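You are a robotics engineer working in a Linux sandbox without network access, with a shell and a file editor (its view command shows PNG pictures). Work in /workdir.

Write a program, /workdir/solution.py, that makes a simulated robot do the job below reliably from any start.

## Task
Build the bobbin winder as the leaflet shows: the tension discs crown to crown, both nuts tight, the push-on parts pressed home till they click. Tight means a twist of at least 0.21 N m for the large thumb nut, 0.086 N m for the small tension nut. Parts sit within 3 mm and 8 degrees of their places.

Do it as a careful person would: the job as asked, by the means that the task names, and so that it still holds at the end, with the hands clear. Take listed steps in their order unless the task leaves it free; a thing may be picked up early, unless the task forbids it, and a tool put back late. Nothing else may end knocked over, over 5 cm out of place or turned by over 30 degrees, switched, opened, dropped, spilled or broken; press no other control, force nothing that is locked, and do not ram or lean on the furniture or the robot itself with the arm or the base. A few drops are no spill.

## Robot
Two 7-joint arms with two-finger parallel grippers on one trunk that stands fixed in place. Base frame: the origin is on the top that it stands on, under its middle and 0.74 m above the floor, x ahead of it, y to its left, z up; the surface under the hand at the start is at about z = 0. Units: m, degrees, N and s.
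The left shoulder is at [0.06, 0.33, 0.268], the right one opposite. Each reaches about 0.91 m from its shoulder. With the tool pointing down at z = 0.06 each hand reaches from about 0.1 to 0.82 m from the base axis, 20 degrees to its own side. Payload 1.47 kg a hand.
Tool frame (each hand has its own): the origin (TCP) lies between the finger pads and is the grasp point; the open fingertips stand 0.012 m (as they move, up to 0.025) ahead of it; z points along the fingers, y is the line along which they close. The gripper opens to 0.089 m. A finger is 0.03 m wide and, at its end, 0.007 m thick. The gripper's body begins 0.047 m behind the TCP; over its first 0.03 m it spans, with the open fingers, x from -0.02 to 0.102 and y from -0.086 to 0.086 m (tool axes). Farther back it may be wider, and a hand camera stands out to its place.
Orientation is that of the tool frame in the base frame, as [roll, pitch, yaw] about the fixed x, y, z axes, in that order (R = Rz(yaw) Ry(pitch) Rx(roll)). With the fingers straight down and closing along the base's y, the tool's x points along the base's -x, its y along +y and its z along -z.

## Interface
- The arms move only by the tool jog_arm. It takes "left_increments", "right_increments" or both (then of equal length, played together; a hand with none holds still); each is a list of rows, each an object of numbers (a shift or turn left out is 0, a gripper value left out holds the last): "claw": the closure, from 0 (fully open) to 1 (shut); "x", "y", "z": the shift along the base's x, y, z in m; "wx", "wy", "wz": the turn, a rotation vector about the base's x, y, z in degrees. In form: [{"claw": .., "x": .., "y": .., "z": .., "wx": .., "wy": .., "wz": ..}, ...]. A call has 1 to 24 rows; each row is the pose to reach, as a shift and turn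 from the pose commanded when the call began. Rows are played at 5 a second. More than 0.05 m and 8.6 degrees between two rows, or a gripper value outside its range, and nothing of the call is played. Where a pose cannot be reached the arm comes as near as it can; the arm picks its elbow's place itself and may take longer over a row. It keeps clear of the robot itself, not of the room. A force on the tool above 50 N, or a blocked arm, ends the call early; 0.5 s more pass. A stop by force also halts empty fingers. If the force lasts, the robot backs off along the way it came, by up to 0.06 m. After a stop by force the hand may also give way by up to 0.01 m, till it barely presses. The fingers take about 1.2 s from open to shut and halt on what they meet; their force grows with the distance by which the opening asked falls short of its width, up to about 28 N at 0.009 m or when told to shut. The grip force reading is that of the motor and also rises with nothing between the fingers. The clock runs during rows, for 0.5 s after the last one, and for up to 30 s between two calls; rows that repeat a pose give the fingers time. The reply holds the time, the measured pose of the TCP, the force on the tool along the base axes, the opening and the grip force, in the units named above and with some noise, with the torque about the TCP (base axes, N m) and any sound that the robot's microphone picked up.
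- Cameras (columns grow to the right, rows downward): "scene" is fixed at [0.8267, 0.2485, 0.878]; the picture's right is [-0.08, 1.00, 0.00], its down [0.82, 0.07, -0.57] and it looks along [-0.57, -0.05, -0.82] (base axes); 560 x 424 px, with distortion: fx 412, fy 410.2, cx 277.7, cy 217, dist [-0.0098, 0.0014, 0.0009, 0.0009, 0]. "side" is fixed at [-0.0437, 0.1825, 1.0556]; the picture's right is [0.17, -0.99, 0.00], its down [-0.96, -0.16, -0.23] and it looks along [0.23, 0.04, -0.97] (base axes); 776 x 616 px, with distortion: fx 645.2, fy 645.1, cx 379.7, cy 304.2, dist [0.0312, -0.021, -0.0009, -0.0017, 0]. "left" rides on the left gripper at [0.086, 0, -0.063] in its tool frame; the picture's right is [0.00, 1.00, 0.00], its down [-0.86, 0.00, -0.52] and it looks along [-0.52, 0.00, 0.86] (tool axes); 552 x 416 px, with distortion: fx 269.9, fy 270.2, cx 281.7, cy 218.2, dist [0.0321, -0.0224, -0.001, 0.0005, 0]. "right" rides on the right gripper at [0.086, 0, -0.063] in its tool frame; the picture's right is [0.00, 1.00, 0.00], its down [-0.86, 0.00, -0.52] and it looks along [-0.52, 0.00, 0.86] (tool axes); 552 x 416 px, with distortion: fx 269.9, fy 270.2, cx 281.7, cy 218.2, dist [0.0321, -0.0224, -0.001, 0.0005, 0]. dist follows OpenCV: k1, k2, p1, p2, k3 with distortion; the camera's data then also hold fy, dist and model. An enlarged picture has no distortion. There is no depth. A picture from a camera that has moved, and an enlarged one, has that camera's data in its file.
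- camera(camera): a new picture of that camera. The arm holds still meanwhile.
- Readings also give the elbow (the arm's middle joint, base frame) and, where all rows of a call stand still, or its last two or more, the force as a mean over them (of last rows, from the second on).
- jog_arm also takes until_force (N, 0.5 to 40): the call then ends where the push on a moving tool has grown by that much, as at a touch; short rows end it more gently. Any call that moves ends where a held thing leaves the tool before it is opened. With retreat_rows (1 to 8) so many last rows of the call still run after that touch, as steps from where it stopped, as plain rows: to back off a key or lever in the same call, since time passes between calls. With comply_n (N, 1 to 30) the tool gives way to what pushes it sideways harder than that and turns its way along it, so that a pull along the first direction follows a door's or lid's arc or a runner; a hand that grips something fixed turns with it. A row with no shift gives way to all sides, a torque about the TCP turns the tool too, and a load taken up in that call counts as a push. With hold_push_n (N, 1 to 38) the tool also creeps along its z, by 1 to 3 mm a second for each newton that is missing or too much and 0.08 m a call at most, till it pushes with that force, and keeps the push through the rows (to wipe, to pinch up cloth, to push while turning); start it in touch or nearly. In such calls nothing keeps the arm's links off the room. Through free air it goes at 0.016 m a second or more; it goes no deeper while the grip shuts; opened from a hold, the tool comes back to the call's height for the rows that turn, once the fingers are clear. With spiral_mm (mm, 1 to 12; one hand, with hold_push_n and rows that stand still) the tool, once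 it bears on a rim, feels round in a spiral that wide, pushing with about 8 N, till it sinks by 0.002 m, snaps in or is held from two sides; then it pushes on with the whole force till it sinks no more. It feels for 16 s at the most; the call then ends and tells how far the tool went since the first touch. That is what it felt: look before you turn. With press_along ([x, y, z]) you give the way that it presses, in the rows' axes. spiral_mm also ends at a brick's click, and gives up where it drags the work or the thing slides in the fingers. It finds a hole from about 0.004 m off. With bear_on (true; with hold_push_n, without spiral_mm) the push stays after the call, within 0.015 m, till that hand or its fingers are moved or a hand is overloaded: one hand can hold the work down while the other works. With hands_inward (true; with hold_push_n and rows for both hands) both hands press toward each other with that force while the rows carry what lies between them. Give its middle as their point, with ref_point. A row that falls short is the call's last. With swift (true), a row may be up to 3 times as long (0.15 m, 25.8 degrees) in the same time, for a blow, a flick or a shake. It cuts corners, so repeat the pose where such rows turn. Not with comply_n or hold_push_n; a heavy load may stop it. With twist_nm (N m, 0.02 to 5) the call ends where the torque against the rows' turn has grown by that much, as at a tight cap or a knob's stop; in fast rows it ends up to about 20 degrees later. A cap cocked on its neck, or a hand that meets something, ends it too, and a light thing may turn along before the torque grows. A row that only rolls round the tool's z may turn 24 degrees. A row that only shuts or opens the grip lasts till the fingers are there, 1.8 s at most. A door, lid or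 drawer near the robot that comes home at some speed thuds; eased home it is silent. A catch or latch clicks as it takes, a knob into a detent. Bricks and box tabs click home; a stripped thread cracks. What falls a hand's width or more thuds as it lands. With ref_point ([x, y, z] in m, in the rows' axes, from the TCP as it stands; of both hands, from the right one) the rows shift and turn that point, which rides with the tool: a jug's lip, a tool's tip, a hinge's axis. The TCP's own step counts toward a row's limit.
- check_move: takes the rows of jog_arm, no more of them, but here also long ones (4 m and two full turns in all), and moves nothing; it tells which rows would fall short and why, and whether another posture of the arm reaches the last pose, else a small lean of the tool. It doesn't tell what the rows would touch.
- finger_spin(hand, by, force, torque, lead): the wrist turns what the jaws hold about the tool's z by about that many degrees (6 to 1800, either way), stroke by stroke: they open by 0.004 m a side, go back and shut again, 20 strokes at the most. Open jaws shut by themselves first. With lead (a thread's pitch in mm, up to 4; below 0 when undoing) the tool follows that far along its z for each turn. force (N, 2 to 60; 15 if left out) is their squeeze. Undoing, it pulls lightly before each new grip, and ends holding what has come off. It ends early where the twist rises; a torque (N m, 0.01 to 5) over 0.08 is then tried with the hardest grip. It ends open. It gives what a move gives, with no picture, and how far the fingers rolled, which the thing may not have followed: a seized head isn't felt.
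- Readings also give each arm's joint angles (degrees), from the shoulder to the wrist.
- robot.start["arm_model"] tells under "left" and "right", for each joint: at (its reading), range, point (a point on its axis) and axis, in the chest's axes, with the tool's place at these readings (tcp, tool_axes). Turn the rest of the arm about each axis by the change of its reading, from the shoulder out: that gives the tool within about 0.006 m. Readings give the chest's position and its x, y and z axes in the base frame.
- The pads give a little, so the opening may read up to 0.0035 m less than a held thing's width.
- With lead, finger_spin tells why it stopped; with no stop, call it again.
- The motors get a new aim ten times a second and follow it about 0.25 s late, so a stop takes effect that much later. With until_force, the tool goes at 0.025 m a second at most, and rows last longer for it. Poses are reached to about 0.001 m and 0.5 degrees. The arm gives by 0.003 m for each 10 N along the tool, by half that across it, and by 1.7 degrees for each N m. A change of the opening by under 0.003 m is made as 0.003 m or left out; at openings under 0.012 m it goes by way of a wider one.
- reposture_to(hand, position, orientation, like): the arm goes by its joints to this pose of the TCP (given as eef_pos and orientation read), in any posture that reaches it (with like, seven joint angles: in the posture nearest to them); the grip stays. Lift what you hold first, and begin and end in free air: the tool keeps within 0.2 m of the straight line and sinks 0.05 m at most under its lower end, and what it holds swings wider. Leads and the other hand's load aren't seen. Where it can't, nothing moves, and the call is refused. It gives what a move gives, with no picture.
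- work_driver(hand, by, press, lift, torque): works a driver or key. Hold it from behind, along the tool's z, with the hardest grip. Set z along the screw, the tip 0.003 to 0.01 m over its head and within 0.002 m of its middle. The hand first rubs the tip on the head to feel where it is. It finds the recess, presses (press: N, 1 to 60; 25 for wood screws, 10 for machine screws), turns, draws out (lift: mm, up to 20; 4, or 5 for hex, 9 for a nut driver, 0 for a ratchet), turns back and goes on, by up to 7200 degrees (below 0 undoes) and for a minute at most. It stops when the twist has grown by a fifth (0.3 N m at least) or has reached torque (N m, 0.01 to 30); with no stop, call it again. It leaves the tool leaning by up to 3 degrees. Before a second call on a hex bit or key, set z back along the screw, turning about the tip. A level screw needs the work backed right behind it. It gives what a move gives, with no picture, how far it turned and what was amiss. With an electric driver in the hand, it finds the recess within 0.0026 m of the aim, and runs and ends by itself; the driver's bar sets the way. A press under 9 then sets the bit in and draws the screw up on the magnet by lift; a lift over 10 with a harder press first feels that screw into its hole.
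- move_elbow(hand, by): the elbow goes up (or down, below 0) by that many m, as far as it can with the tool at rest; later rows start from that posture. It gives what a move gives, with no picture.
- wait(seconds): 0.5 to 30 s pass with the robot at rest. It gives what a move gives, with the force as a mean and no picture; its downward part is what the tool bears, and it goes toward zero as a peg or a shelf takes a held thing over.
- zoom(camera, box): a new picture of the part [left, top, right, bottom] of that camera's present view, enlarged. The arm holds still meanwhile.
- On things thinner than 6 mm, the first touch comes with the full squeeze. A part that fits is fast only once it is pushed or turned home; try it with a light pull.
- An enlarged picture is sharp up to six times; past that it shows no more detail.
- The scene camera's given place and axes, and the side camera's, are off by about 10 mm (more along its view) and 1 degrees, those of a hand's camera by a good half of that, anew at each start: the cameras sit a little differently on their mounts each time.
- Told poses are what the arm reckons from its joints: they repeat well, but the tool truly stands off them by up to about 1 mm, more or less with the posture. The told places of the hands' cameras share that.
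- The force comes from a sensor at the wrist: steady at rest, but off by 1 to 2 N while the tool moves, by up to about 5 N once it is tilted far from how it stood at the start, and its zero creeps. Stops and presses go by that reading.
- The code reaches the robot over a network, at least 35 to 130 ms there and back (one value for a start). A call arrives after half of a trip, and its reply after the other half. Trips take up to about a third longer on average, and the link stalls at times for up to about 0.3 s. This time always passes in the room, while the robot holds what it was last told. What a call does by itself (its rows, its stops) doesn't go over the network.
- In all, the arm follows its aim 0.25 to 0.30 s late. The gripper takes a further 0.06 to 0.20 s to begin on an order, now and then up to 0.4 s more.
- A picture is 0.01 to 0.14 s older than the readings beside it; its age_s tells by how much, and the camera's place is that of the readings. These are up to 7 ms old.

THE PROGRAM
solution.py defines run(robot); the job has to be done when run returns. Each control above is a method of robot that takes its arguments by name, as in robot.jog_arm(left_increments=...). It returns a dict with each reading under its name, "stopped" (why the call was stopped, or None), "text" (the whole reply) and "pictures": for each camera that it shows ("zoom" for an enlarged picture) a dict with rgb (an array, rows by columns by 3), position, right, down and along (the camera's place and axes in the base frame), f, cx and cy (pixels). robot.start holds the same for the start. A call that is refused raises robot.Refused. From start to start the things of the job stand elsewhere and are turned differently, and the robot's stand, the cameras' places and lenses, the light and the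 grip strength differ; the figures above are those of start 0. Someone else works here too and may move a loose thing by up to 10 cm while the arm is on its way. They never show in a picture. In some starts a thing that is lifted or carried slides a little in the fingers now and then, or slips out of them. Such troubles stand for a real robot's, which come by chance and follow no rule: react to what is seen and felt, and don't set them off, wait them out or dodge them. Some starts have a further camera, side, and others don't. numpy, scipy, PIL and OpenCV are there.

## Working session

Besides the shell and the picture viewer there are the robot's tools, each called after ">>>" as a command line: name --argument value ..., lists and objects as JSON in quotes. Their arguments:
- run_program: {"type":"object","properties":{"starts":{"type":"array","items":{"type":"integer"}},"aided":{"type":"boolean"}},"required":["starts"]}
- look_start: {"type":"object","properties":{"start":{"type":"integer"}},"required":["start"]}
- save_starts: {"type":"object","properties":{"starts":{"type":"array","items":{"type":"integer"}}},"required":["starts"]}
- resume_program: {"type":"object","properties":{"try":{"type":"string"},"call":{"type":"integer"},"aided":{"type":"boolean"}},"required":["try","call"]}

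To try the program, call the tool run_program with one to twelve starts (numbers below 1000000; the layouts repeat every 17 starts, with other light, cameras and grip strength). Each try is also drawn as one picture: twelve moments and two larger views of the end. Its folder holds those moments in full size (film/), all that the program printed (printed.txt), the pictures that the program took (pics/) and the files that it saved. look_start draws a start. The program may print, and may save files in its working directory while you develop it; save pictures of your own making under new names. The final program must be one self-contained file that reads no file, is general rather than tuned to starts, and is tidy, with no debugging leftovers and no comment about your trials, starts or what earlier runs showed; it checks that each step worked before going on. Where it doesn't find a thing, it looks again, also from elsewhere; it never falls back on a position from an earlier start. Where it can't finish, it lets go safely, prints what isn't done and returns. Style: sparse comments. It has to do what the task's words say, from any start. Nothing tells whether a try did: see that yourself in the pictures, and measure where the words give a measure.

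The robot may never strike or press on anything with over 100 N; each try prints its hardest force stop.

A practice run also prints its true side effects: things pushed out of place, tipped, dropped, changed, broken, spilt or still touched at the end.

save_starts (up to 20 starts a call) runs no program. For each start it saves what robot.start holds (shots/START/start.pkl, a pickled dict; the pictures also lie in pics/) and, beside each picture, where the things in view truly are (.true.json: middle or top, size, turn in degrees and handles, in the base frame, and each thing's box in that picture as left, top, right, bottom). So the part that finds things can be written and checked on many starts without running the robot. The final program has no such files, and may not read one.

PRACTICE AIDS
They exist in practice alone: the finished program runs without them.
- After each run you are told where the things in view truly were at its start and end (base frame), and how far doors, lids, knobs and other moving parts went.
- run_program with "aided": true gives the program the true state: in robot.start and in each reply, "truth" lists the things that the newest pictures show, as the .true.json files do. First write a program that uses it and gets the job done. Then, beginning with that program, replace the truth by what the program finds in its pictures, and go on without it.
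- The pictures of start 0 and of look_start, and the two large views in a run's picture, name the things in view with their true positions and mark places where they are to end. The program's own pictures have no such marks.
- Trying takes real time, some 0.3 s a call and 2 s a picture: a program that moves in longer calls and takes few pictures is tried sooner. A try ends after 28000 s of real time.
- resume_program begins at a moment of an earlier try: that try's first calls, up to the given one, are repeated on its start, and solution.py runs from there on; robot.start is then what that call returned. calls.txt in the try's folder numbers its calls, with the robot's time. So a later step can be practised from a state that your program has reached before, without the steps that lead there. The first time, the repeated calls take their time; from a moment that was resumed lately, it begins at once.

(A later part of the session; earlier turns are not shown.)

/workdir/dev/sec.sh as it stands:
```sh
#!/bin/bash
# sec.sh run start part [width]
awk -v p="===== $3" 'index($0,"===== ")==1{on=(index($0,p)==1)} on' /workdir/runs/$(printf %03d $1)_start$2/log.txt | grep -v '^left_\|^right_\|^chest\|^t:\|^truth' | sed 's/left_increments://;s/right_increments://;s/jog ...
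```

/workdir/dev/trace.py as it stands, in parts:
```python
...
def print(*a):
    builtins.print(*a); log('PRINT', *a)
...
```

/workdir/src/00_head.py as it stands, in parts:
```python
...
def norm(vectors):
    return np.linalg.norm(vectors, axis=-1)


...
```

```bash
cd /workdir && ls -t dev | head -30; ls runs | tail -30; cat dev/trace.py; cat dev/resume0.py; cat runs/026*/printed.txt | head -40
```

```text
summ.py
sol_024.py
t_x.py
t_down.py
ed.py
easestats.py
t_conf.py
t_cal2.py
t_grip.py
rv.py
x_grip.py
t_cal.py
t_board2.py
t_board.py
t_chk.py
t_c.py
t_ring.py
t_c2.py
t_s.py
t_w.py
t_pin2.py
t_pin.py
t_k.py
t_stage.py
t_plan2.py
t_plan.py
trace.py
t_disc.py
t1.py
fitk.py
018_start3
018_start4
018_start5
018_start6
018_start7
019_start3
020_start4
021_start4
022_start4
023_start10
023_start11
023_start12
023_start13
023_start14
023_start15
023_start16
023_start8
023_start9
024_start17
024_start19
024_start22
024_start24
024_start25
024_start26
024_start27
024_start29
024_start30
024_start33
025_start4
026_start4


# ======== development trace (not part of the final program)
import pickle, time, os
np.set_printoptions(precision=2, suppress=True, linewidth=200)
TR = dict(n=0, views=[], t=0, truth={})
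import builtins
def log(*a):
    if 'f' not in TR: TR['f'] = open('log.txt', 'w')
    builtins.print(*a, file=TR['f'], flush=True)
def print(*a):
    builtins.print(*a); log('PRINT', *a)
def _short(v):
    if isinstance(v, list) and v and isinstance(v[0], dict):
        return f"{len(v)}r:" + ' '.join(f"{k}={x * (1000 if k in 'xyz' else 1):.2f}" for k, x in v[-1].items() if abs(x) > 1e-5 or k == 'claw')
    if isinstance(v, list): return str(np.round(v, 3).tolist())
    return str(v)
def _call(self, control, **a):
    try:
        r = _call0(self, control, **a)
    except Trouble as e:
        log('  REFUSED', control, {k: _short(v) for k, v in a.items()}, e); raise
    TR['t'] = r.get('t', TR['t']); TR['last'] = r; TR['n'] += 1
    if 'truth' in r: TR['truth'] = r['truth']
    side = a.get('hand') or a.get('camera') or ('left' if 'left_increments' in a else 'right')
    h = self.hands[side == 'right']
    if control in ('zoom', 'camera'):
        TR['pic'] = r['pictures'].get('zoom') or r['pictures'][side]
    else:
        extra = ''
        if control == 'wait': h = TR.get('hand', h)
        TR['hand'] = h
        if control == 'reposture_to': extra = 'dq %s' % np.abs(np.degrees(h.joints) - a['like']).max().round(); a = dict(hand=side, like=[round(x) for x in a['like']])
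        lines = [l for l in r['text'].split('\n') if not l.startswith(('left_', 'right_', 'chest', 't:', 'truth', 'left joints', 'right joints', 'stopped'))]
        log(f"  [{TR['t']:.1f}] {control}", ' '.join(f'{k}:{_short(v)}' for k, v in a.items()), '->', place_of(h.pose).round(1), f'w{h.width:.1f}', 'F', h.force.round(1), extra, (r['stopped'] or '')[:90], '|', ' / '.join(lines)[:400])
    return r
_call0 = Rig.call; Rig.call = _call
def _zoom(self, hand, point, span):
    v = _zoom0(self, hand, point, span); v.id = len(TR['views'])
    TR['views'].append(dict(pic=TR['pic'], call=TR['n'], mount=hand.mount.copy(), tool=hand.pose.copy(), width=hand.width, side=hand.side, point=np.array(point), span=span, truth=TR['truth'], t=TR['t'], tag=TR.get('tag'), fn=__import__('sys')._getframe(1).f_code.co_name, grip=hand.grip, held=hand.held, built=dict(getattr(self, 'built', {})), loose={n: g.pose for n, g in getattr(self, 'loose', {}).items()}))
    log(f'  view {v.id} {hand.side} at', np.round(point), span)
    return v
_zoom0 = Rig.zoom; Rig.zoom = _zoom
def truth_grip(hand):
    for t in TR['last'].get('truth', []):
        c = 1000 * np.array(t['centre'])
        m = apply(hand.pose @ hand.grip, PARTS[hand.held].solid.height / 2 * Z)
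        if norm(c - m) < 12: log('   truth-est (tool axes)', t['name'], (c - m) @ hand.pose[:3, :3], t['tilt'], round(tilt_of(hand.pose @ hand.grip)))
_run0 = run
def run(robot):
    try:
        _run0(robot)
    finally:
        print('t', TR['t'], 'cpu', round(time.process_time())); dump(TR['job'])
def dump(job):
    st = {k: v for k, v in vars(job).items() if k in ('plate', 'room', 'board', 'leaflet', 'built', 'start_shape', 'fast', 'last_seen')}
    st['things'] = {k: [tuple(b) for b in v] for k, v in job.things.items()}
    st['hands'] = {h.side: (h.mount, h.plate) for h in job.hands}
    pickle.dump(dict(views=TR['views'], state=st, start=job.robot.start, extra=TR.get('extra')), open('out.pkl', 'wb'))


def restore0(robot, run, start, index):
    o = pickle.load(open(f'/workdir/runs/{run:03d}_start{start}/out.pkl', 'rb'))
    now = dict(robot.start); robot.start.update({**o['start'], **{k: v for k, v in now.items() if k != 'pictures'}})
    job = Job(robot); e = o['views'][index]
    for k, v in o['state'].items():
        if k == 'things': job.things = {n: [Block(*b) for b in bl] for n, bl in v.items()}
        elif k == 'hands':
            for h in job.hands: h.mount, h.plate = v[h.side]
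        else: setattr(job, k, v)
    job.built = dict(e['built']); job.sightings = [{n: Guess(60, 0.8, p)} for n, p in e['loose'].items()]
    hand = job.busy = job.hands[e['side'] == 'right']
    if e['held']: job.take(hand, e['held'], e['grip'])
    job.sort_out()
    return job, hand
def tr(name):
    for t in TR['last'].get('truth', []):
        if name in t['name']: log('   TRUTH', t['name'], t['centre'], t['tilt'], t['yaw'], t['foot_top_z'])
-41.2 none to 121.4
-39.2 none to 122.7
-37.4 none to 122.8
-35.2 none to 123.4
-33.4 none to 123.7
-31.4 none to 124.4
-29.3 132.16:0.7 128.10:0.6 128.17:0.7
-27.3 none to 125.6
-25.3 none to 125.4
-23.1 none to 126.9
-21.4 132.50:0.7 127.37:0.6
-19.4 135.18:0.7 133.76:0.6 127.82:0.6
-17.1 none to 127.3
-15.1 none to 128.7
-13.2 none to 129.4
-11.5 none to 129.8
-9.3 none to 130.0
-7.2 none to 131.0
-5.2 none to 131.4
-3.1 136.17:0.9 134.63:0.8 134.72:0.7 133.40:0.7
-1.3 none to 132.6
0.7 none to 132.1
2.8 none to 132.7
4.8 none to 133.6
```

```bash
cd /workdir && ls runs/026_start4 runs/018_start4 | head -40; dev/sec.sh 18 4 wheel 190 | head -90; ls dev/x_*; ls /tmp/*.py 2>/dev/null
```

```text
runs/018_start4:
calls.txt
film
film.png
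log.txt
out.pkl
pics
printed.txt
solution.py

runs/026_start4:
calls.txt
film
film.png
printed.txt
solution.py
===== wheel 350.0 56.610013226
 [356.0] reposture_to hand:left like:[37, -73, -28, 139, -29, 109, -42] -> [233. 430.4 330. ] w27.7 F [-0.4 0. 0.1] dq 2.0 | 
 [359.0] reposture_to hand:right like:[69, 14, 0, 121, 0, 45, 9] -> [236.5 133.5 104.7] w36.1 F [-0.3 0. -0.6] dq 2.0 | 
 [360.3] jog 2r:claw=0.52 -> [236.5 133.5 104.6] w42.8 F [-0.2 0. -0.8] | 
 [361.4] wait seconds:0.5 -> [236.5 133.5 104.6] w42.8 F [-0.3 0.1 -0.7] | 
 view 105 right at [236. 134. 6.] 143.0
 seen [236. 134. 6.] [('wheel', 729, 0.88, 0, [237.2, 132.1, 5.5])]
 crank False [ 9.5 0.74 -0.02] (0.8428296919662158, 58.13185608623121)
PICK wheel right cost 4.0 lean 0 off [ 0.6 -1.53 0.01] [-0.01 0.01 18.3 ] grip [-0. 0. 36.35]
 [367.1] reposture_to hand:right like:[69, 14, 0, 121, 0, 45, -7] -> [236. 132.4 104.5] w42.8 F [-0.3 -0.2 -0.5] dq 1.0 | 
 [368.2] jog 2r:claw=0.52 -> [236.1 132.4 104.5] w42.8 F [-0.3 -0.2 -0.6] | 
 [369.3] wait seconds:0.5 -> [236.1 132.4 104.5] w42.8 F [-0.3 -0.3 -0.4] | 
 view 106 right at [237. 132. 6.] 143.0
 seen [237. 132. 6.] [('wheel', 758, 0.91, 0, [237.2, 132.0, 5.5])]
 crank False [9.55 0.91 0.03] (0.9169902500445143, 58.13185608623121)
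PICK wheel right cost 3.2 lean 0 off [-0.06 -0.23 -0. ] [ 0. -0. 0.32] grip [-0. 0. 36.35]
 [370.7] jog 2r:x=-0.06 y=-0.23 z=-49.30 wx=0.00 wy=-0.00 wz=0.32 -> [236.8 132.3 55.1] w42.8 F [-0.3 -0.2 -0.4] | 
 [372.3] jog 4r:z=-15.70 until_force:4 -> [236.3 132.2 39. ] w42.8 F [ 0.2 -0.2 -0.4] | 
 [373.6] jog 3r:z=-3.00 until_force:3 -> [236.4 132.3 36.7] w42.8 F [-0.3 -0.4 -0.5] | 
 [375.8] jog 3r:claw=1.00 -> [236.3 132.2 36.6] w31.1 F [-0.6 -0.6 0.3] | 
 [376.9] wait seconds:0.5 -> [236.3 132.2 36.5] w31.1 F [-0.4 -0.3 -0.4] | 
 view 107 right at [236. 132. 6.] 132.0
GRIP wheel rest firm [-0.05 0.46 -0.32 -0.17 -0.56 0.38] 0.60 free [ 0.99 -0.05 -1.64 0.12 0.17 -0.22] 0.88
 truth-est (tool axes) drive wheel [ 0.74 -0.52 -2. ] 0 0
 [378.1] jog 2r:z=6.00 -> [236.5 132.1 41.2] w31.1 F [-0.2 -0.5 -3.2] | 
 [379.3] jog 2r:z=62.00 -> [236.6 131.6 104.3] w31.1 F [-0.1 -0.5 -2.9] | 
 [381.7] reposture_to hand:left like:[84, -52, -33, 115, -27, 110, -52] -> [321.1 260.2 420.7] w27.7 F [-0.1 -0.2 0. ] dq 3.0 | 
 [384.8] reposture_to hand:right like:[84, 24, 0, 106, -1, 50, 108] -> [115.3 219. 106.4] w31.1 F [ 0. -4.9 -1.3] dq 0.0 | 
 [386.0] wait seconds:0.5 -> [115.4 219. 106.4] w31.1 F [-0.2 -4.3 -1.6] | 
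 view 108 right at [115. 219. 76.] 132.0
GRIP wheel firm [ 0.06 -0.09 -0.17 0.16 -0.83 0.24] 0.60 free [-0.1 -0.6 -0.02 0.43 -0.87 -0.43] 0.84
 truth-est (tool axes) drive wheel [ 0.73 0.31 -1.77] 0 0
 view 109 right at [115. 220. 37.] 34
HOME wheel [0. 0.] 0.00 0
 view 110 right at [115. 220. 37.] 140
 common shift [ 0.65 -0.26 0.08]
 [388.1] jog 1r:x=0.19 y=-0.06 z=-22.09 wx=-0.48 wy=-0.70 wz=0.23 -> [115. 219.6 85.1] w30.8 F [ 0.7 -5.2 -1.2] | 
 ease h 29.57 off [ 1.18 -0.53] F [0. 0. 0.] drift [0. 0.] rot [-0.15 0.17 0.08] w 30.8 
 [389.2] jog 2r:x=0.26 y=0.59 z=-2.00 -> [116.1 219.7 83.6] w30.8 F [ 0.7 -6.6 0.2] | 
 ease h 28.07 off [1.15 0.54] F [ 0. -1.4 1.4] drift [0.26 0.59] rot [-0.24 0.21 0.18] w 30.8 
 [390.3] jog 2r:x=-0.30 y=0.09 z=-2.00 wx=-0.07 wy=0.01 wz=-0.00 -> [116.6 219.9 82.3] w30.8 F [ 1.9 -7. 0.9] | 
 ease h 26.77 off [0.92 1.13] F [ 1.2 -1.8 2.1] drift [-0.01 1. ] rot [-0.19 0.08 -0.02] w 30.8 
 [391.3] jog 2r:x=-0.43 y=0.08 z=-2.00 wx=-0.03 wy=0.00 wz=-0.00 -> [116.8 220. 80.2] w30.8 F [ 2.1 -7. 1. ] | 
 ease h 24.67 off [0.82 1.33] F [ 1.4 -1.8 2.2] drift [-0.43 1.24] rot [-0.19 0.08 -0.02] w 30.8 
 [392.3] jog 2r:x=-0.50 y=0.17 z=-2.00 wx=-0.00 wy=0.00 wz=-0.00 -> [115.7 219.8 77.9] w30.8 F [ 2.1 -7. 0.6] | 
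 ease h 22.37 off [1.01 0.23] F [ 1.4 -1.8 1.8] drift [-0.93 1.43] rot [-0.19 0.08 -0.02] w 30.8 
 [393.3] jog 2r:x=0.06 y=0.38 z=-2.00 wx=0.02 wy=-0.00 wz=0.00 -> [115.8 219.9 77.4] w30.8 F [ 1.5 -9. 3.7] | 
 ease h 21.87 off [0.89 0.27] F [ 0.8 -3.8 4.9] drift [-0.88 1.72] rot [-0.15 0.17 -0.02] w 30.8 stuck
 [394.4] jog 2r:x=-0.14 y=-1.24 z=-1.50 wx=-0.27 wy=0.03 wz=-0.00 -> [116. 219.6 77.4] w30.8 F [ 1.8 -8.5 5.5] | 
 ease h 21.87 off [1.13 0.49] F [ 1.1 -3.3 6.7] drift [-0.92 1.7 ] rot [-0.06 0.14 -0.02] w 30.8 stuck
 [395.4] jog 2r:x=-0.18 y=-0.27 z=-1.50 wx=-0.09 wy=0.03 wz=3.00 -> [115.8 219.8 77.6] w30.5 F [ 1.3 -9.5 7.9] | 
 ease h 22.07 off [0.94 0.38] F [ 0.6 -4.3 9.1] drift [-1.04 1.87] rot [-0.1 0.04 2.28] w 30.5 stuck
 [396.4] jog 2r:x=-0.10 y=-0.54 z=-1.49 wx=-0.12 wy=-0.04 wz=-6.00 -> [113.6 219.7 77.3] w30.5 F [ 0. -12.5 11.3] | 
 ease h 21.78 off [ 1.23 -1.81] F [-0.7 -7.3 12.5] drift [-1.16 1.82] rot [-0.36 -0.06 -1.82] w 30.5 stuck
 [397.4] jog 2r:x=0.69 y=-1.08 z=-1.49 wx=-0.16 wy=0.08 wz=6.00 -> [113.7 220.3 77.5] w30.5 F [-2. -9. 11.6] | 
 ease h 21.98 off [ 0.72 -1.84] F [-2.7 -3.8 12.8] drift [-0.34 1.57] rot [-0.56 0.23 1.97] w 30.5 stuck
 [398.4] jog 2r:x=0.65 y=-0.10 z=-1.49 wx=-0.02 wy=-0.08 wz=-6.00 -> [112.7 220.1 77.4] w30.5 F [-2.5 -9.9 13.9] | 
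 ease h 21.87 off [ 0.71 -2.79] F [-3.2 -4.7 15.1] drift [0.26 1.48] rot [-0.19 0.09 -1.62] w 30.5 stuck
 [399.5] jog 2r:x=0.90 y=-0.78 z=-1.49 wx=-0.10 wy=0.09 wz=6.00 -> [113.2 220.5 77.1] w30.5 F [-3.9 -7.9 14.7] | 
 ease h 21.57 off [ 0.27 -2.44] F [-4.6 -2.7 15.9] drift [1.27 1.27] rot [-0.17 0.39 2.18] w 30.5 stuck
 [400.5] jog 2r:x=0.72 y=-0.31 z=-1.49 wx=-0.05 wy=-0.09 wz=-6.00 -> [112.1 220.3 76.9] w30.5 F [ -4.5 -11.2 17.3] | 
 ease h 21.37 off [ 0.48 -3.45] F [-5.2 -6. 18.5] drift [1.93 1.09] rot [-0.15 0.18 -1.42] w 30.5 stuck
 [401.5] jog 2r:x=0.95 y=-1.11 z=-1.49 wx=-0.12 wy=0.11 wz=6.00 -> [113.2 220.3 76.9] w30.5 F [-6.5 -8.6 19.2] | 
 ease h 21.37 off [ 0.31 -2.51] F [-7.2 -3.4 20.4] drift [3. 0.62] rot [0.09 0.5 2.38] w 30.5 stuck
 [402.5] jog 2r:x=0.03 y=-0.62 z=-1.48 wx=-0.10 wy=-0.10 wz=-6.00 -> [112.2 220.4 77. ] w30.5 F [-6.6 -8.5 20.1] | 
 ease h 21.47 off [ 0.36 -3.55] F [-7.3 -3.3 21.3] drift [3. 0.37] rot [-0.12 0.49 -1.52] w 30.5 stuck
 [403.5] jog 2r:x=5.74 y=-4.92 z=-1.50 wx=-1.03 wy=-0.33 wz=4.52 -> [113.2 220.5 77. ] w30.5 F [-12.7 -0.7 19.5] | 
 ease h 21.47 off [ 0.25 -2.51] F [-13.4 4.5 20.7] drift [3. 0.16] rot [-0.13 0.49 1.28] w 30.5 stuck
 [404.6] jog 2r:x=-0.28 y=0.86 z=-1.48 wx=0.02 wy=-0.12 wz=-6.00 -> [114. 220.3 76.8] w30.8 F [-10.3 -3.3 22.3] | 
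 ease h 21.27 off [ 0.61 -1.9 ] F [-11. 1.9 23.5] drift [2.65 0.84] rot [-0.34 0.71 -2.82] w 30.8 stuck
 [405.6] jog 2r:x=-0.49 y=-0.15 z=-1.48 wx=-0.13 wy=0.14 wz=6.00 -> [114.7 219.9 76.8] w30.5 F [-9.9 -7.7 26.8] | 
 ease h 21.27 off [ 0.98 -1.06] F [-10.6 -2.5 28. ] drift [2.28 1.38] rot [-0.31 0.57 1.08] w 30.5 stuck
 [406.7] jog 2r:x=-0.76 y=-0.77 z=-1.48 wx=-0.24 wy=-0.12 wz=-6.00 -> [113.3 219.9 76.8] w30.8 F [-9.4 -5.9 26.9] | 
 ease h 21.27 off [ 0.97 -2.23] F [-10.1 -0.7 28.1] drift [1.53 1.57] rot [-0.28 0.13 -2.12] w 30.8 stuck
 [407.7] jog 2r:x=-0.17 y=0.33 z=-1.47 wx=0.01 wy=0.16 wz=6.00 -> [114.5 220.1 76.7] w30.5 F [-9.5 -8.7 31.3] | 
 ease h 21.17 off [ 0.77 -1.12] F [-10.2 -3.5 32.5] drift [1.43 1.98] rot [-0.3 0.34 0.98] w 30.5 stuck
 [408.9] jog 3r:x=0.60 y=6.91 z=7.12 wx=1.49 wy=-0.19 wz=-2.99 -> [114.5 220. 76.7] w30.5 F [ -8.9 -18.8 25.5] | 
EASED wheel h 21.17 way 23.9 lift 0.0 snaps 0
PRINT MISHAP 408.9 the wheel would not go on
 [409.7] jog 1r:z=30.82 -> [123.4 219.1 92.4] w30.5 F [ 0.4 0.3 -2.2] | 
 [410.6] reposture_to hand:right like:[85, 24, 0, 106, -2, 51, 109] -> [115.3 219.5 106.7] w30.5 F [ 1.3 -2.3 -4. ] dq 1.0 | 
 [411.8] wait seconds:0.5 -> [115.2 219.6 106.8] w30.5 F [ 1.4 -2.4 -3.8] | 
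 view 111 right at [116. 219. 76.] 132.0
GRIP wheel firm [ 0.81 -0.46 -0.77 -0.27 -0.02 -0.56] 0.79 free [ 0.02 -0.47 0.2 -0.23 -0.53 -0.53] 0.82
 truth-est (tool axes) drive wheel [ 0.24 -0.22 -1.2 ] 1 0
 view 112 right at [115. 220. 37.] 34
HOME wheel [0. 0.] 0.00 0
 view 113 right at [115. 220. 37.] 140
 common shift [ 0.54 -0.41 -0.02]
 [413.8] jog 1r:x=-1.24 y=0.11 z=-22.82 wx=0.25 wy=-0.14 wz=-0.55 -> [114.3 219.2 84.2] w30.5 F [ 1.2 -6. -2. ] | 
dev/x_e1.py
dev/x_e2.py
dev/x_e3.py
dev/x_grip.py
dev/x_job.py
dev/x_pose.py
dev/x_survey.py
```

```bash
cd /workdir && head -c 3000 runs/026_start4/calls.txt | tail -c 600; echo; sed -n 330,345p runs/026_start4/calls.txt | cut -c1-300; cat runs/025_start4/printed.txt | head -60
```

```text
2 s reposture_to
138 137.3 s wait
139 137.4 s zoom
140 137.5 s zoom
141 137.7 s zoom
142 137.9 s zoom
143 138.3 s zoom
144 138.5 s zoom
145 138.7 s zoom
146 138.9 s zoom
147 139.1 s zoom
148 140.9 s reposture_to
149 150.4 s reposture_to
150 152.5 s reposture_to
151 155.6 s reposture_to
152 157.7 s reposture_to
153 159.6 s reposture_to
154 163.0 s reposture_to
155 166.2 s reposture_to
156 167.5 s reposture_to
157 168.5 s reposture_to
158 169.6 s wait
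159 169.7 s zoom
160 169.8 s zoom
161 170.0 s zoom
162 170.1 s zoom
163 170.3 s zoom
164 181.0 s reposture_to
165 182.4 s reposture_to
166 182.4 s
330 381.7 s reposture_to
331 384.8 s reposture_to
332 384.9 s check_move
333 383.8 s wait
334 384.9 s wait
335 385.9 s jog_arm
336 387.1 s jog_arm
337 388.2 s wait
338 389.2 s jog_arm
339 390.3 s jog_arm
340 391.3 s jog_arm
341 392.3 s jog_arm
342 393.3 s jog_arm
343 394.4 s jog_arm
344 395.4 s jog_arm
345 396.4 s jog_arm
-20 60 78.8/0.0:1.7,0.1 78.7/0.0:3.0,0.2 78.5/0.1:3.8,0.3 78.1/0.3:4.9,1.1 78.0/0.3:5.8,1.3
-20 44 78.6/0.9:1.8,0.1 78.6/0.6:3.6,1.5 78.3/0.7:4.3,0.8 78.2/0.7:5.3,0.8 78.2/0.7:5.4,1.1 78.1/0.7:6.4,1.4
-20 40 78.7/0.5:1.3,0.0 78.6/0.5:2.2,0.4 78.6/0.5:3.2,0.3 78.3/0.6:4.5,0.9 78.1/0.5:5.4,1.2 77.9/0.6:6.5,1.4
-20 36 78.6/0.6:2.0,0.3 78.3/0.7:3.8,1.4 78.1/0.8:4.8,1.3 78.1/0.8:4.5,1.3 78.3/0.5:6.8,1.9
-20 33 78.5/0.7:2.7,0.3 78.7/0.4:3.4,1.3 78.6/0.5:4.0,0.8 78.1/0.5:4.8,0.1 77.9/0.5:6.0,1.0
-20 30 78.2/0.7:2.4,0.6 78.2/0.3:4.0,1.1 78.3/0.4:4.9,1.1 78.2/0.4:6.0,2.1
-20 27 78.2/0.5:2.1,0.4 78.0/0.6:3.4,0.4 78.3/0.7:4.9,1.0 78.1/0.7:5.5,1.0 78.2/0.5:6.8,2.5
-20 24 none to 72.7
-20 21 none to 72.9
-20 18 none to 73.7
-20 15 none to 74.4
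-20 60 77.7/0.6:1.9,0.1 77.6/0.6:4.2,1.9 77.5/0.4:4.3,1.7 77.2/0.5:5.3,1.3 77.0/0.5:6.5,1.5
-20 72 77.7/0.3:1.9,0.1 77.7/0.6:3.9,0.6 77.5/0.7:5.1,1.0 77.4/0.7:5.4,1.3
-20 80 77.7/0.5:2.5,0.7 77.5/0.4:3.9,1.4 77.3/0.4:5.5,2.1
-20 84 77.7/0.5:2.5,0.1 77.5/0.6:3.7,0.3
-20 88 none to 76.4
-20 92 none to 77.8
-20 96 none to 77.6
-20 100 none to 79.0
```

```bash
cd /workdir && cat runs/026_start4/solution.py | tail -60; echo ------; tail -50 runs/025_start4/solution.py
```

```text
import numpy as np
def run(robot):
    def jog(d, wz=0, **k):
        n = int(max(np.linalg.norm(d) / .03, abs(wz) / 8)) + 1
        return robot.jog_arm(right_increments=[dict(zip(('x', 'y', 'z', 'wz'), map(float, np.r_[d, wz] * min(i / n, 1)))) for i in range(1, n + 2)], **k)
    aim = [np.array(robot.wait(seconds=.5)['right_eef_pos'])]
    def to(p, wz=0):
        p = np.array(p) / 1000; r = jog(p - aim[0], wz); aim[0] = p; return r
    def probe(angle, z, radii, wz):
        u = np.array([np.cos(np.radians(angle)), np.sin(np.radians(angle)), 0]); c = np.array([75.5, 330, z + 36.3])
        to(c + (radii[0] + 3) * u, wz); r = robot.wait(seconds=.5); rest = np.array(r['right_contact_force']); out = []
        for rad in radii:
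            r = to(c + rad * u); p = 1000 * np.array(r['right_eef_pos']) - c; f = np.array(r['right_contact_force']) - rest
            if f @ u > .6: out.append(f"{p @ u:.2f}:{f @ u:.1f}")
            if f @ u > 2.2: break
        print(r['right_orientation'][2], ' '.join(out) or f'none to {p @ u:.1f}'); to(c + (radii[0] + 3) * u)
    to((115, 210, 107))
    for k in range(24): probe(-70.2, 66, np.arange(119.5, 110, -1.0), -22.5 if k == 0 else 2)
------
import numpy as np
def run(robot):
    def jog(d, **k):
        n = int(np.linalg.norm(d) / .03) + 1
        return robot.jog_arm(right_increments=[dict(zip('xyz', map(float, d * min(i / n, 1)))) for i in range(1, n + 2)], **k)
    aim = [np.array(robot.wait(seconds=.5)['right_eef_pos'])]
    def to(p):
        p = np.array(p) / 1000; r = jog(p - aim[0]); aim[0] = p; return r
    def probe(angle, z, radii):
        u = np.array([np.cos(np.radians(angle)), np.sin(np.radians(angle)), 0]); c = np.array([60, 330, z + 36.3])
        to(c + (radii[0] + 3) * u); rest = np.array(robot.wait(seconds=.5)['right_contact_force']); out = []
        for rad in radii:
            r = to(c + rad * u); p = 1000 * np.array(r['right_eef_pos']) - c; f = np.array(r['right_contact_force']) - rest
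            if f @ u > 1: out.append(f"{p @ u - 55:.1f}/{p[2]:.1f}:{f @ u:.1f},{f[2]:.1f}")
            if f @ u > 5.5: break
        print(angle, z, ' '.join(out) or f'none to {p @ u - 55:.1f}'); to(c + (radii[0] + 3) * u)
    to((125, 205, 107)); to((195, 260, 107))
    for z in (60, 44, 40, 36, 33, 30, 27, 24, 21, 18, 15): probe(-20, z, np.arange(135, 122, -1.0))
    for z in (60, 72, 80, 84, 88, 92, 96, 100): probe(-20, z, np.arange(135, 120, -1.0))
```

```bash
cd /workdir && cp solution.py dev/sol_cur.py && cat > solution.py <<'EOF'
import numpy as np
def run(robot):
    state = [robot.wait(seconds=.5)]
    def pos(): return 1000 * np.array(state[0]['right_eef_pos'])
    def jog(d, wz=0, n=None, **k):
        d = np.array(d, float) / 1000
        n = n or int(max(np.linalg.norm(d) / .03, abs(wz) / 8)) + 1
        state[0] = robot.jog_arm(right_increments=[dict(zip(('x', 'y', 'z', 'wz'), map(float, np.r_[d, wz] * min(i / n, 1)))) for i in range(1, n + 3)], **k)
        return state[0]
    u = np.array([np.cos(np.radians(-70.2)), np.sin(np.radians(-70.2)), 0]); c = np.array([75.5, 330, 66 + 36.3])
    jog(8 * u)
    for k in range(30):
        jog(c + 121.5 * u - pos(), -30 if k == 0 else 2)
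        jog(c + 121.5 * u - pos())
        state[0] = robot.wait(seconds=.5); rest = np.array(state[0]['right_contact_force']); out = []
        for j in range(12):
            r = jog(-0.8 * u); p = pos() - c; f = np.array(r['right_contact_force']) - rest
            if f @ u > .6: out.append(f"{p @ u:.2f}:{f @ u:.1f}")
            if f @ u > 3.5: break
        print(r['right_orientation'][2], f'side {np.cross(u, p)[2]:.1f}', ' '.join(out) or f'none to {p @ u:.1f}')
        jog(4 * u)
EOF
```

```text
(no output)
```

>>> resume_program --try "018_start4" --call 333

```text
start 4: the program ran to its end; ended at 887 s after 413 calls; force stops 0; side effects: bw wheel is still touched; picture: runs/027_start4/film.png
truly, at the start (base frame, m): axle bush middle [0.188, 0.417, 0.012], turned -44.0 degrees; drive wheel middle [0.237, 0.133, 0.013], turned 10.0 degrees; flat washer middle [0.08, -0.04, 0.021], turned -90.0 degrees; steel bobbin middle [0.239, 0.412, 0.006], turned -69.0 degrees; tension disc middle [0.08, -0.095, 0.022], turned -90.0 degrees; tension disc middle [0.08, -0.15, 0.022], turned -90.0 degrees; tension spring middle [0.161, -0.103, 0.019], turned -89.0 degrees; felt pad middle [0.135, -0.04, 0.022], turned -90.0 degrees; mint thread spool middle [0.29, -0.027, 0.028], turned -35.0 degrees; large thumb nut middle [-0.029, 0.277, 0.008], turned 19.0 degrees; crank knob middle [0.074, 0.455, 0.01], turned -31.0 degrees; rubber tyre middle [0.135, -0.15, 0.024], turned -90.0 degrees; small tension nut middle [0.261, 0.302, 0.006], turned -55.0 degrees; guide post middle [-0.048, -0.14, 0.007], turned 50.0 degrees; spool pin middle [0.19, -0.04, 0.047], turned -90.0 degrees; spool stopper middle [0.19, -0.15, 0.027], turned -90.0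 degrees
truly, at the end (base frame, m): axle bush middle [0.115, 0.22, 0.03], turned -118.0 degrees; drive wheel middle [0.119, 0.213, 0.08], turned -68.0 degrees; flat washer middle [0.08, -0.04, 0.021], turned -90.0 degrees; bobbin spindle middle [0.115, 0.15, 0.034], turned -176.0 degrees; steel bobbin middle [0.115, 0.15, 0.044], turned -174.0 degrees; tension disc middle [0.08, -0.095, 0.022], turned -90.0 degrees; tension disc middle [0.08, -0.15, 0.022], turned -90.0 degrees; tension spring middle [0.161, -0.103, 0.019], turned -89.0 degrees; felt pad middle [0.135, -0.04, 0.022], turned -90.0 degrees; mint thread spool middle [0.29, -0.027, 0.028], turned -35.0 degrees; large thumb nut middle [-0.029, 0.277, 0.008], turned 19.0 degrees; crank knob middle [0.074, 0.455, 0.01], turned -31.0 degrees; rubber tyre middle [0.115, 0.15, 0.023], turned -12.0 degrees; small tension nut middle [0.261, 0.302, 0.006], turned -55.0 degrees; guide post middle [-0.048, -0.14, 0.007], turned 50.0 degrees; spool pin middle [0.19, -0.039, 0.047], turned -89.0 degrees
-53.3 side -0.1 none to 121.8
-51.5 side 0.4 none to 122.5
-49.6 side -0.3 none to 122.3
-48.0 side 0.3 none to 122.6
-46.2 side 0.1 none to 122.9
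-44.7 side 0.6 none to 122.2
-42.6 side -0.0 none to 122.0
-40.9 side 0.1 none to 121.6
-38.7 side 0.3 none to 120.8
-36.9 side 0.5 none to 120.3
-34.9 side -0.2 none to 120.0
-32.9 side -0.5 none to 119.2
-30.7 side -0.7 118.75:0.8 118.71:0.8 118.16:2.7 118.16:2.8 118.16:2.6 118.16:2.6 118.16:2.8 118.16:2.6 118.16:2.7 118.16:2.7
-29.0 side 0.7 118.24:1.6 118.08:2.8 117.69:4.7
-26.6 side -0.5 117.66:1.1 117.47:4.3
-24.9 side 0.5 118.21:0.6 117.58:2.9 117.40:5.0
-22.6 side 0.3 117.14:4.3
-20.7 side 0.1 117.39:3.8
-18.9 side 0.1 117.71:1.3 117.39:4.3
-16.6 side 0.6 118.06:2.2 117.65:4.9
-14.9 side -0.7 117.84:4.2
-12.6 side 0.1 118.05:2.1 117.80:4.9
-11.0 side 0.2 118.34:0.9 118.34:0.9 117.93:4.2
-8.6 side -0.0 117.86:3.5
-6.6 side -0.7 117.90:1.8 117.94:1.7 117.94:1.7 117.94:1.7 117.94:1.6 117.94:1.7 117.94:1.7 117.94:1.8
-4.9 side -0.3 none to 118.8
-2.9 side -0.1 none to 119.0
-0.9 side 0.1 none to 120.0
1.1 side -0.0 none to 120.5
3.1 side 0.6 none to 120.8
```

```bash
cd /workdir && cat > solution.py <<'EOF'
import numpy as np
np.set_printoptions(precision=2, suppress=True)
def run(robot):
    state = [robot.wait(seconds=.5)]
    def pos(): return 1000 * np.array(state[0]['right_eef_pos'])
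    def jog(d, w=(0, 0, 0), n=None, **k):
        d = np.array(d, float) / 1000
        n = n or int(max(np.linalg.norm(d) / .03, np.linalg.norm(w) / 8)) + 1
        state[0] = robot.jog_arm(right_increments=[dict(zip(('x', 'y', 'z', 'wx', 'wy', 'wz'), map(float, np.r_[d, w] * min(i / n, 1)))) for i in range(1, n + 3)], **k)
        return state[0]
    u = np.array([np.cos(np.radians(-70.2)), np.sin(np.radians(-70.2)), 0]); c = np.array([75.5, 330, 0])
    jog(5 * u)
    state[0] = robot.wait(seconds=.5); rest = np.array(state[0]['right_contact_force']); rt = np.array(state[0]['right_ft_torque'])
    def show(tag):
        r = state[0]; f = np.array(r['right_contact_force']) - rest; p = pos() - c
        print(tag, f'h {p[2] - 55.5:.2f} r {p @ u:.2f} s {np.cross(u, p)[2]:.2f} F out {f @ u:.1f} side {np.cross(u, f)[2]:.1f} up {f[2]:.1f}', np.array(r['right_orientation']), np.array(r['right_ft_torque']) - rt, r['stopped'] or '')
        return f
    jog(np.array([115.7, 219.6, 85]) - pos(), (-0.48, -0.7, -22.6 - state[0]['right_orientation'][2])); show('start')
    for k in range(32):
        f = show(k)
        if f[2] > 42 or pos()[2] < 56: break
        side = np.cross([0, 0, 1], u)
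        jog(np.array([0, 0, -1.2]) + 0.05 * (f @ side) * side + 0.03 * (f @ u) * u, (0, 0, 0.5 * (-22.6 - state[0]['right_orientation'][2])))
EOF
```

```text
(no output)
```

>>> resume_program --try "018_start4" --call 333

```text
start 4: the program ran to its end; ended at 424 s after 33 calls; force stops 0; side effects: bw wheel is still touched; picture: runs/028_start4/film.png
truly, at the start (base frame, m): axle bush middle [0.188, 0.417, 0.012], turned -44.0 degrees; drive wheel middle [0.237, 0.133, 0.013], turned 10.0 degrees; flat washer middle [0.08, -0.04, 0.021], turned -90.0 degrees; steel bobbin middle [0.239, 0.412, 0.006], turned -69.0 degrees; tension disc middle [0.08, -0.095, 0.022], turned -90.0 degrees; tension disc middle [0.08, -0.15, 0.022], turned -90.0 degrees; tension spring middle [0.161, -0.103, 0.019], turned -89.0 degrees; felt pad middle [0.135, -0.04, 0.022], turned -90.0 degrees; mint thread spool middle [0.29, -0.027, 0.028], turned -35.0 degrees; large thumb nut middle [-0.029, 0.277, 0.008], turned 19.0 degrees; crank knob middle [0.074, 0.455, 0.01], turned -31.0 degrees; rubber tyre middle [0.135, -0.15, 0.024], turned -90.0 degrees; small tension nut middle [0.261, 0.302, 0.006], turned -55.0 degrees; guide post middle [-0.048, -0.14, 0.007], turned 50.0 degrees; spool pin middle [0.19, -0.04, 0.047], turned -90.0 degrees; spool stopper middle [0.19, -0.15, 0.027], turned -90.0 degrees
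truly, at the end (base frame, m): axle bush middle [0.115, 0.22, 0.03], turned -118.0 degrees; drive wheel middle [0.116, 0.218, 0.053], turned -92.0 degrees; flat washer middle [0.08, -0.04, 0.021], turned -90.0 degrees; bobbin spindle middle [0.115, 0.15, 0.034], turned -176.0 degrees; steel bobbin middle [0.115, 0.15, 0.044], turned -174.0 degrees; tension disc middle [0.08, -0.095, 0.022], turned -90.0 degrees; tension disc middle [0.08, -0.15, 0.022], turned -90.0 degrees; tension spring middle [0.161, -0.103, 0.019], turned -89.0 degrees; felt pad middle [0.135, -0.04, 0.022], turned -90.0 degrees; mint thread spool middle [0.29, -0.027, 0.028], turned -35.0 degrees; large thumb nut middle [-0.029, 0.277, 0.008], turned 19.0 degrees; crank knob middle [0.074, 0.455, 0.01], turned -31.0 degrees; rubber tyre middle [0.115, 0.15, 0.023], turned -12.0 degrees; small tension nut middle [0.261, 0.302, 0.006], turned -55.0 degrees; guide post middle [-0.048, -0.14, 0.007], turned 50.0 degrees; spool pin middle [0.19, -0.04, 0.047], turned -90.0 degrees
up 0.4 [179.9  -1.4 -22.8] [0.02 0.02 0.  ] 
5 h 23.80 r 118.12 s 0.41 F out -0.1 side 0.1 up 0.1 [179.9  -1.4 -22.7] [-0.01  0.01  0.  ] 
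6 h 22.10 r 117.93 s 0.48 F out -0.1 side -0.1 up 0.0 [179.9  -1.4 -22.7] [-0.02 -0.01  0.  ] 
7 h 21.90 r 117.75 s 0.55 F out 0.1 side -0.0 up 1.4 [179.9  -1.4 -22.8] [ 0.06 -0.03  0.  ] 
8 h 21.90 r 117.75 s 0.55 F out 1.3 side -0.5 up 5.0 [179.9  -1.3 -22.7] [0.02 0.01 0.01] 
9 h 21.80 r 117.75 s 0.55 F out 2.1 side -0.9 up 7.0 [179.9  -1.3 -22.2] [-0.02  0.   -0.01] 
10 h 21.80 r 117.71 s 0.45 F out 3.4 side -1.1 up 8.8 [179.9  -1.2 -22.5] [-0.06  0.06  0.09] 
11 h 21.70 r 117.71 s 0.45 F out 4.5 side -1.4 up 10.6 [-180.    -1.2  -22.5] [-0.07  0.08  0.09] 
12 h 21.70 r 117.71 s 0.45 F out 6.9 side -2.4 up 14.4 [-180.    -1.2  -22.5] [-0.06  0.1   0.12] 
13 h 21.60 r 117.75 s 0.55 F out 7.8 side -2.8 up 16.1 [-180.    -1.1  -22.5] [-0.09  0.1   0.11] 
14 h 21.60 r 117.81 s 0.42 F out 6.9 side -1.8 up 16.9 [-179.9   -1.1  -22.5] [-0.11  0.14  0.12] 
15 h 21.50 r 117.93 s 0.48 F out 8.1 side -2.4 up 18.7 [-179.9   -1.1  -22.5] [-0.09  0.13  0.11] 
16 h 21.50 r 117.93 s 0.48 F out 9.1 side -3.0 up 20.7 [-179.8   -1.1  -22.5] [-0.09  0.11  0.11] 
17 h 21.40 r 117.93 s 0.48 F out 8.8 side -3.9 up 21.9 [-179.8   -1.   -22.5] [-0.12  0.11  0.08] 
18 h 21.40 r 118.03 s 0.45 F out 9.2 side -3.6 up 24.5 [-179.6   -1.   -22.5] [-0.09  0.1   0.11] 
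19 h 21.30 r 118.03 s 0.45 F out 10.3 side -3.9 up 26.3 [-179.6   -1.   -22.5] [-0.04  0.13  0.18] 
20 h 21.20 r 118.03 s 0.45 F out 11.7 side -4.4 up 28.3 [-179.6   -1.   -22.5] [-0.05  0.19  0.22] 
21 h 21.20 r 118.09 s 0.32 F out 11.0 side -3.6 up 29.3 [-179.5   -0.9  -22.6] [-0.08  0.21  0.26] 
22 h 21.10 r 118.09 s 0.32 F out 12.1 side -4.1 up 31.1 [-179.4   -0.9  -22.7] [-0.07  0.21  0.23] 
23 h 21.10 r 118.06 s 0.22 F out 13.4 side -4.7 up 33.0 [-179.4   -0.8  -22.7] [-0.08  0.21  0.21] 
24 h 21.00 r 118.06 s 0.22 F out 13.3 side -4.0 up 34.6 [-179.4   -0.8  -22.8] [-0.09  0.22  0.18] 
25 h 21.00 r 118.02 s 0.13 F out 13.4 side -4.3 up 36.0 [-179.3   -0.8  -22.8] [-0.16  0.26  0.16] 
26 h 21.00 r 118.12 s 0.10 F out 12.3 side -4.2 up 38.3 [-179.3   -0.8  -22.8] [-0.23  0.3   0.16] 
27 h 21.00 r 118.28 s 0.25 F out 13.5 side -5.1 up 40.0 [-179.2   -0.7  -22.9] [-0.16  0.14  0.11] 
28 h 21.00 r 118.28 s 0.25 F out 14.5 side -5.3 up 41.8 [-179.2   -0.7  -22.9] [-0.19  0.19  0.08] 
29 h 20.90 r 118.34 s 0.12 F out 12.5 side -4.0 up 42.8 [-179.1   -0.4  -22.4] [-0.36  0.36 -0.01]
```

```bash
cd /workdir; grep -h "HOME wheel" runs/024_*/log.txt; for s in 17 19 22 24 25 26 27 29 30 33; do echo -n "$s: "; dev/sec.sh 24 $s bush 200 | grep "ease h" | sed 's/.*ease h \([-0-9.]*\).*F \[ *\([-0-9.]*\) *\([-0-9.]*\) *\([-0-9.]*\) *\].*/\1:\4/' | tr '\n' ' '; echo; done;  for s in 17 19 22 24 ; do echo -n "$s: "; dev/sec.sh 24 $s wheel 200 | grep "ease h" | sed 's/.*ease h \([-0-9.]*\).*F \[ *\([-0-9.]*\) *\([-0-9.]*\) *\([-0-9.]*\) *\].*/\1:\4/' | tr '\n' ' '; echo; done; grep -n "" runs/018_start4/calls.txt | sed -n 300,333p
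```

```text
HOME wheel [0. 0.] 0.00 0
HOME wheel [0. 0.] 0.00 0
HOME wheel [0. 0.] 0.00 0
HOME wheel [0. 0.] 0.00 0
HOME wheel [0. 0.] 0.00 0
HOME wheel [0. 0.] 0.00 0
HOME wheel [0. 0.] 0.00 0
HOME wheel [0. 0.] 0.00 0
HOME wheel [-0.47 -0.16] 0.81 55
HOME wheel [0. 0.] 0.00 0
17: 44.00:0. 42.80:0.2 40.70:0.2 38.20:0. 35.60:0.2 34.70:0.5 20.10:0.3 18.60:0.3 16.50:0. 14.40:0.3 3.20:0.5 0.80:0.4 -0.70:1.9 -0.70:6. 
19: 44.44:0. 42.04:0.3 39.94:0.7 37.24:0.1 36.04:0.3 34.44:0.7 3.04:0.9 0.64:0.4 -0.46:3.8 -0.56:7.2 
22: 43.88:0. 42.56:0. 40.16:0.1 38.16:0.2 36.85:1.6 34.83:1.1 20.76:0.2 20.23:1. 17.63:1. 16.03:1.6 7.63:-1. 6.65:1.5 4.03:1.1 2.65:1.1 0.73:1.5 0.16:5.4 
24: 44.66:0. 41.56:-0.1 40.36:-0.1 38.26:0. 36.06:0.1 33.46:0.2 3.46:0.4 1.36:0. -0.14:0. -0.14:6. 
25: 44.23:0. 41.73:0.3 39.53:0.2 38.23:0.1 35.73:0.2 33.43:0.3 3.43:0.5 1.33:0.2 -0.37:1.3 -0.37:3.3 -0.37:3.7 -0.37:6.9 
26: 43.54:0. 42.14:0.4 39.84:0.3 37.95:0.9 37.75:5.2 35.85:1.6 32.35:0.7 21.55:0.4 20.65:2.3 19.45:2.6 17.25:2.3 15.05:2.4 12.35:1.1 3.35:2.9 1.55:1.7 0.75:6.1 0.75:9.7 
27: 44.03:0. 42.33:0. 39.73:-0.2 38.53:-0.2 36.43:0.7 34.23:0.1 10.03:-0.4 9.33:1. 7.13:0.4 5.83:0.3 2.93:0.4 1.23:0.4 -0.07:3.1 -0.07:9.6 
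29: 44.70:0. 42.00:0. 40.00:0. 38.70:0. 36.30:0. 34.20:0.1 2.90:0. 1.60:0.1 -0.20:0.9 -0.20:5.8 
30: 44.04:0. 42.14:0.1 39.84:0. 38.54:0. 35.84:0.3 33.54:0. 3.64:0.7 2.44:1.1 0.34:1. -0.36:3.4 -0.36:6.3 
33: 44.30:0. 42.00:-0.1 39.80:-0.2 37.70:-0.2 36.30:0. 34.00:-0.3 20.80:0.5 18.50:-0.5 16.10:-0.3 3.00:-0.4 2.20:-0.2 -0.50:-0.3 -0.50:6.3 
17: 29.37:0. 27.47:0. 25.47:0.2 23.87:0.3 22.27:0.3 21.37:2.9 19.87:5.1 18.36:6.7 17.26:9.5 16.17:10.5 15.07:12.1 13.37:12.3 10.56:12.4 8.87:12.6 7.77:12.6 4.87:12.7 2.76:12.3 0.86:12.5 -0.23:13.6 -0.23:19.7 
19: 29.98:0. 27.28:0.1 25.58:0.2 23.68:-0.2 21.88:-0.1 21.38:3.3 20.68:5.2 19.99:8.1 19.78:10.6 18.18:11.4 17.18:13.5 17.08:17.2 15.68:16.1 15.29:19.2 14.68:21.1 12.69:21.4 11.29:22.5 9.19:22.9 7.59:22.4 4.79:22.8 2.89:22.7 1.48:22.7 -0.51:23. -0.62:29.5 
22: 29.70:0. 27.80:0.3 25.80:0.3 24.00:0.2 21.90:0.3 21.70:4.8 19.90:4.1 18.70:7.2 17.60:8.2 17.10:11.1 15.70:10.8 15.20:15.2 13.40:12.6 11.70:15.2 10.10:15.2 8.10:15.2 6.10:15.1 4.20:15.2 1.70:15.1 0.60:15. -0.40:19. -1.10:20.9 -1.60:23.5 
24: 29.78:0. 27.68:0.3 25.98:0.1 24.18:0.1 22.08:-0.1 20.28:0.1 19.78:0. 19.88:4.1 19.78:8.8 18.38:7. 16.98:10. 15.88:11.9 14.08:13.6 12.88:13.5 10.88:13.6 8.38:14. 6.98:13. 4.68:13.8 2.58:13.7 0.58:13.7 -0.02:16. 
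300:300 340.5 s jog_arm
301:301 341.5 s jog_arm
302:302 342.5 s jog_arm
303:303 343.5 s jog_arm
304:304 344.5 s jog_arm
305:305 345.5 s jog_arm
306:306 346.4 s jog_arm
307:307 347.8 s jog_arm
308:308 349.0 s jog_arm
309:309 350.0 s wait
310:310 350.1 s zoom
311:311 356.0 s reposture_to
312:312 359.0 s reposture_to
313:313 359.1 s check_move
314:314 360.3 s jog_arm
315:315 361.4 s wait
316:316 361.5 s zoom
317:317 367.1 s reposture_to
318:318 367.2 s check_move
319:319 368.2 s jog_arm
320:320 369.3 s wait
321:321 369.4 s zoom
322:322 370.7 s jog_arm
323:323 372.3 s jog_arm
324:324 373.6 s jog_arm
325:325 375.8 s jog_arm
326:326 376.9 s wait
327:327 376.9 s zoom
328:328 378.1 s jog_arm
329:329 379.3 s jog_arm
330:330 381.7 s reposture_to
331:331 384.8 s reposture_to
332:332 384.9 s check_move
333:333 386.0 s wait
```

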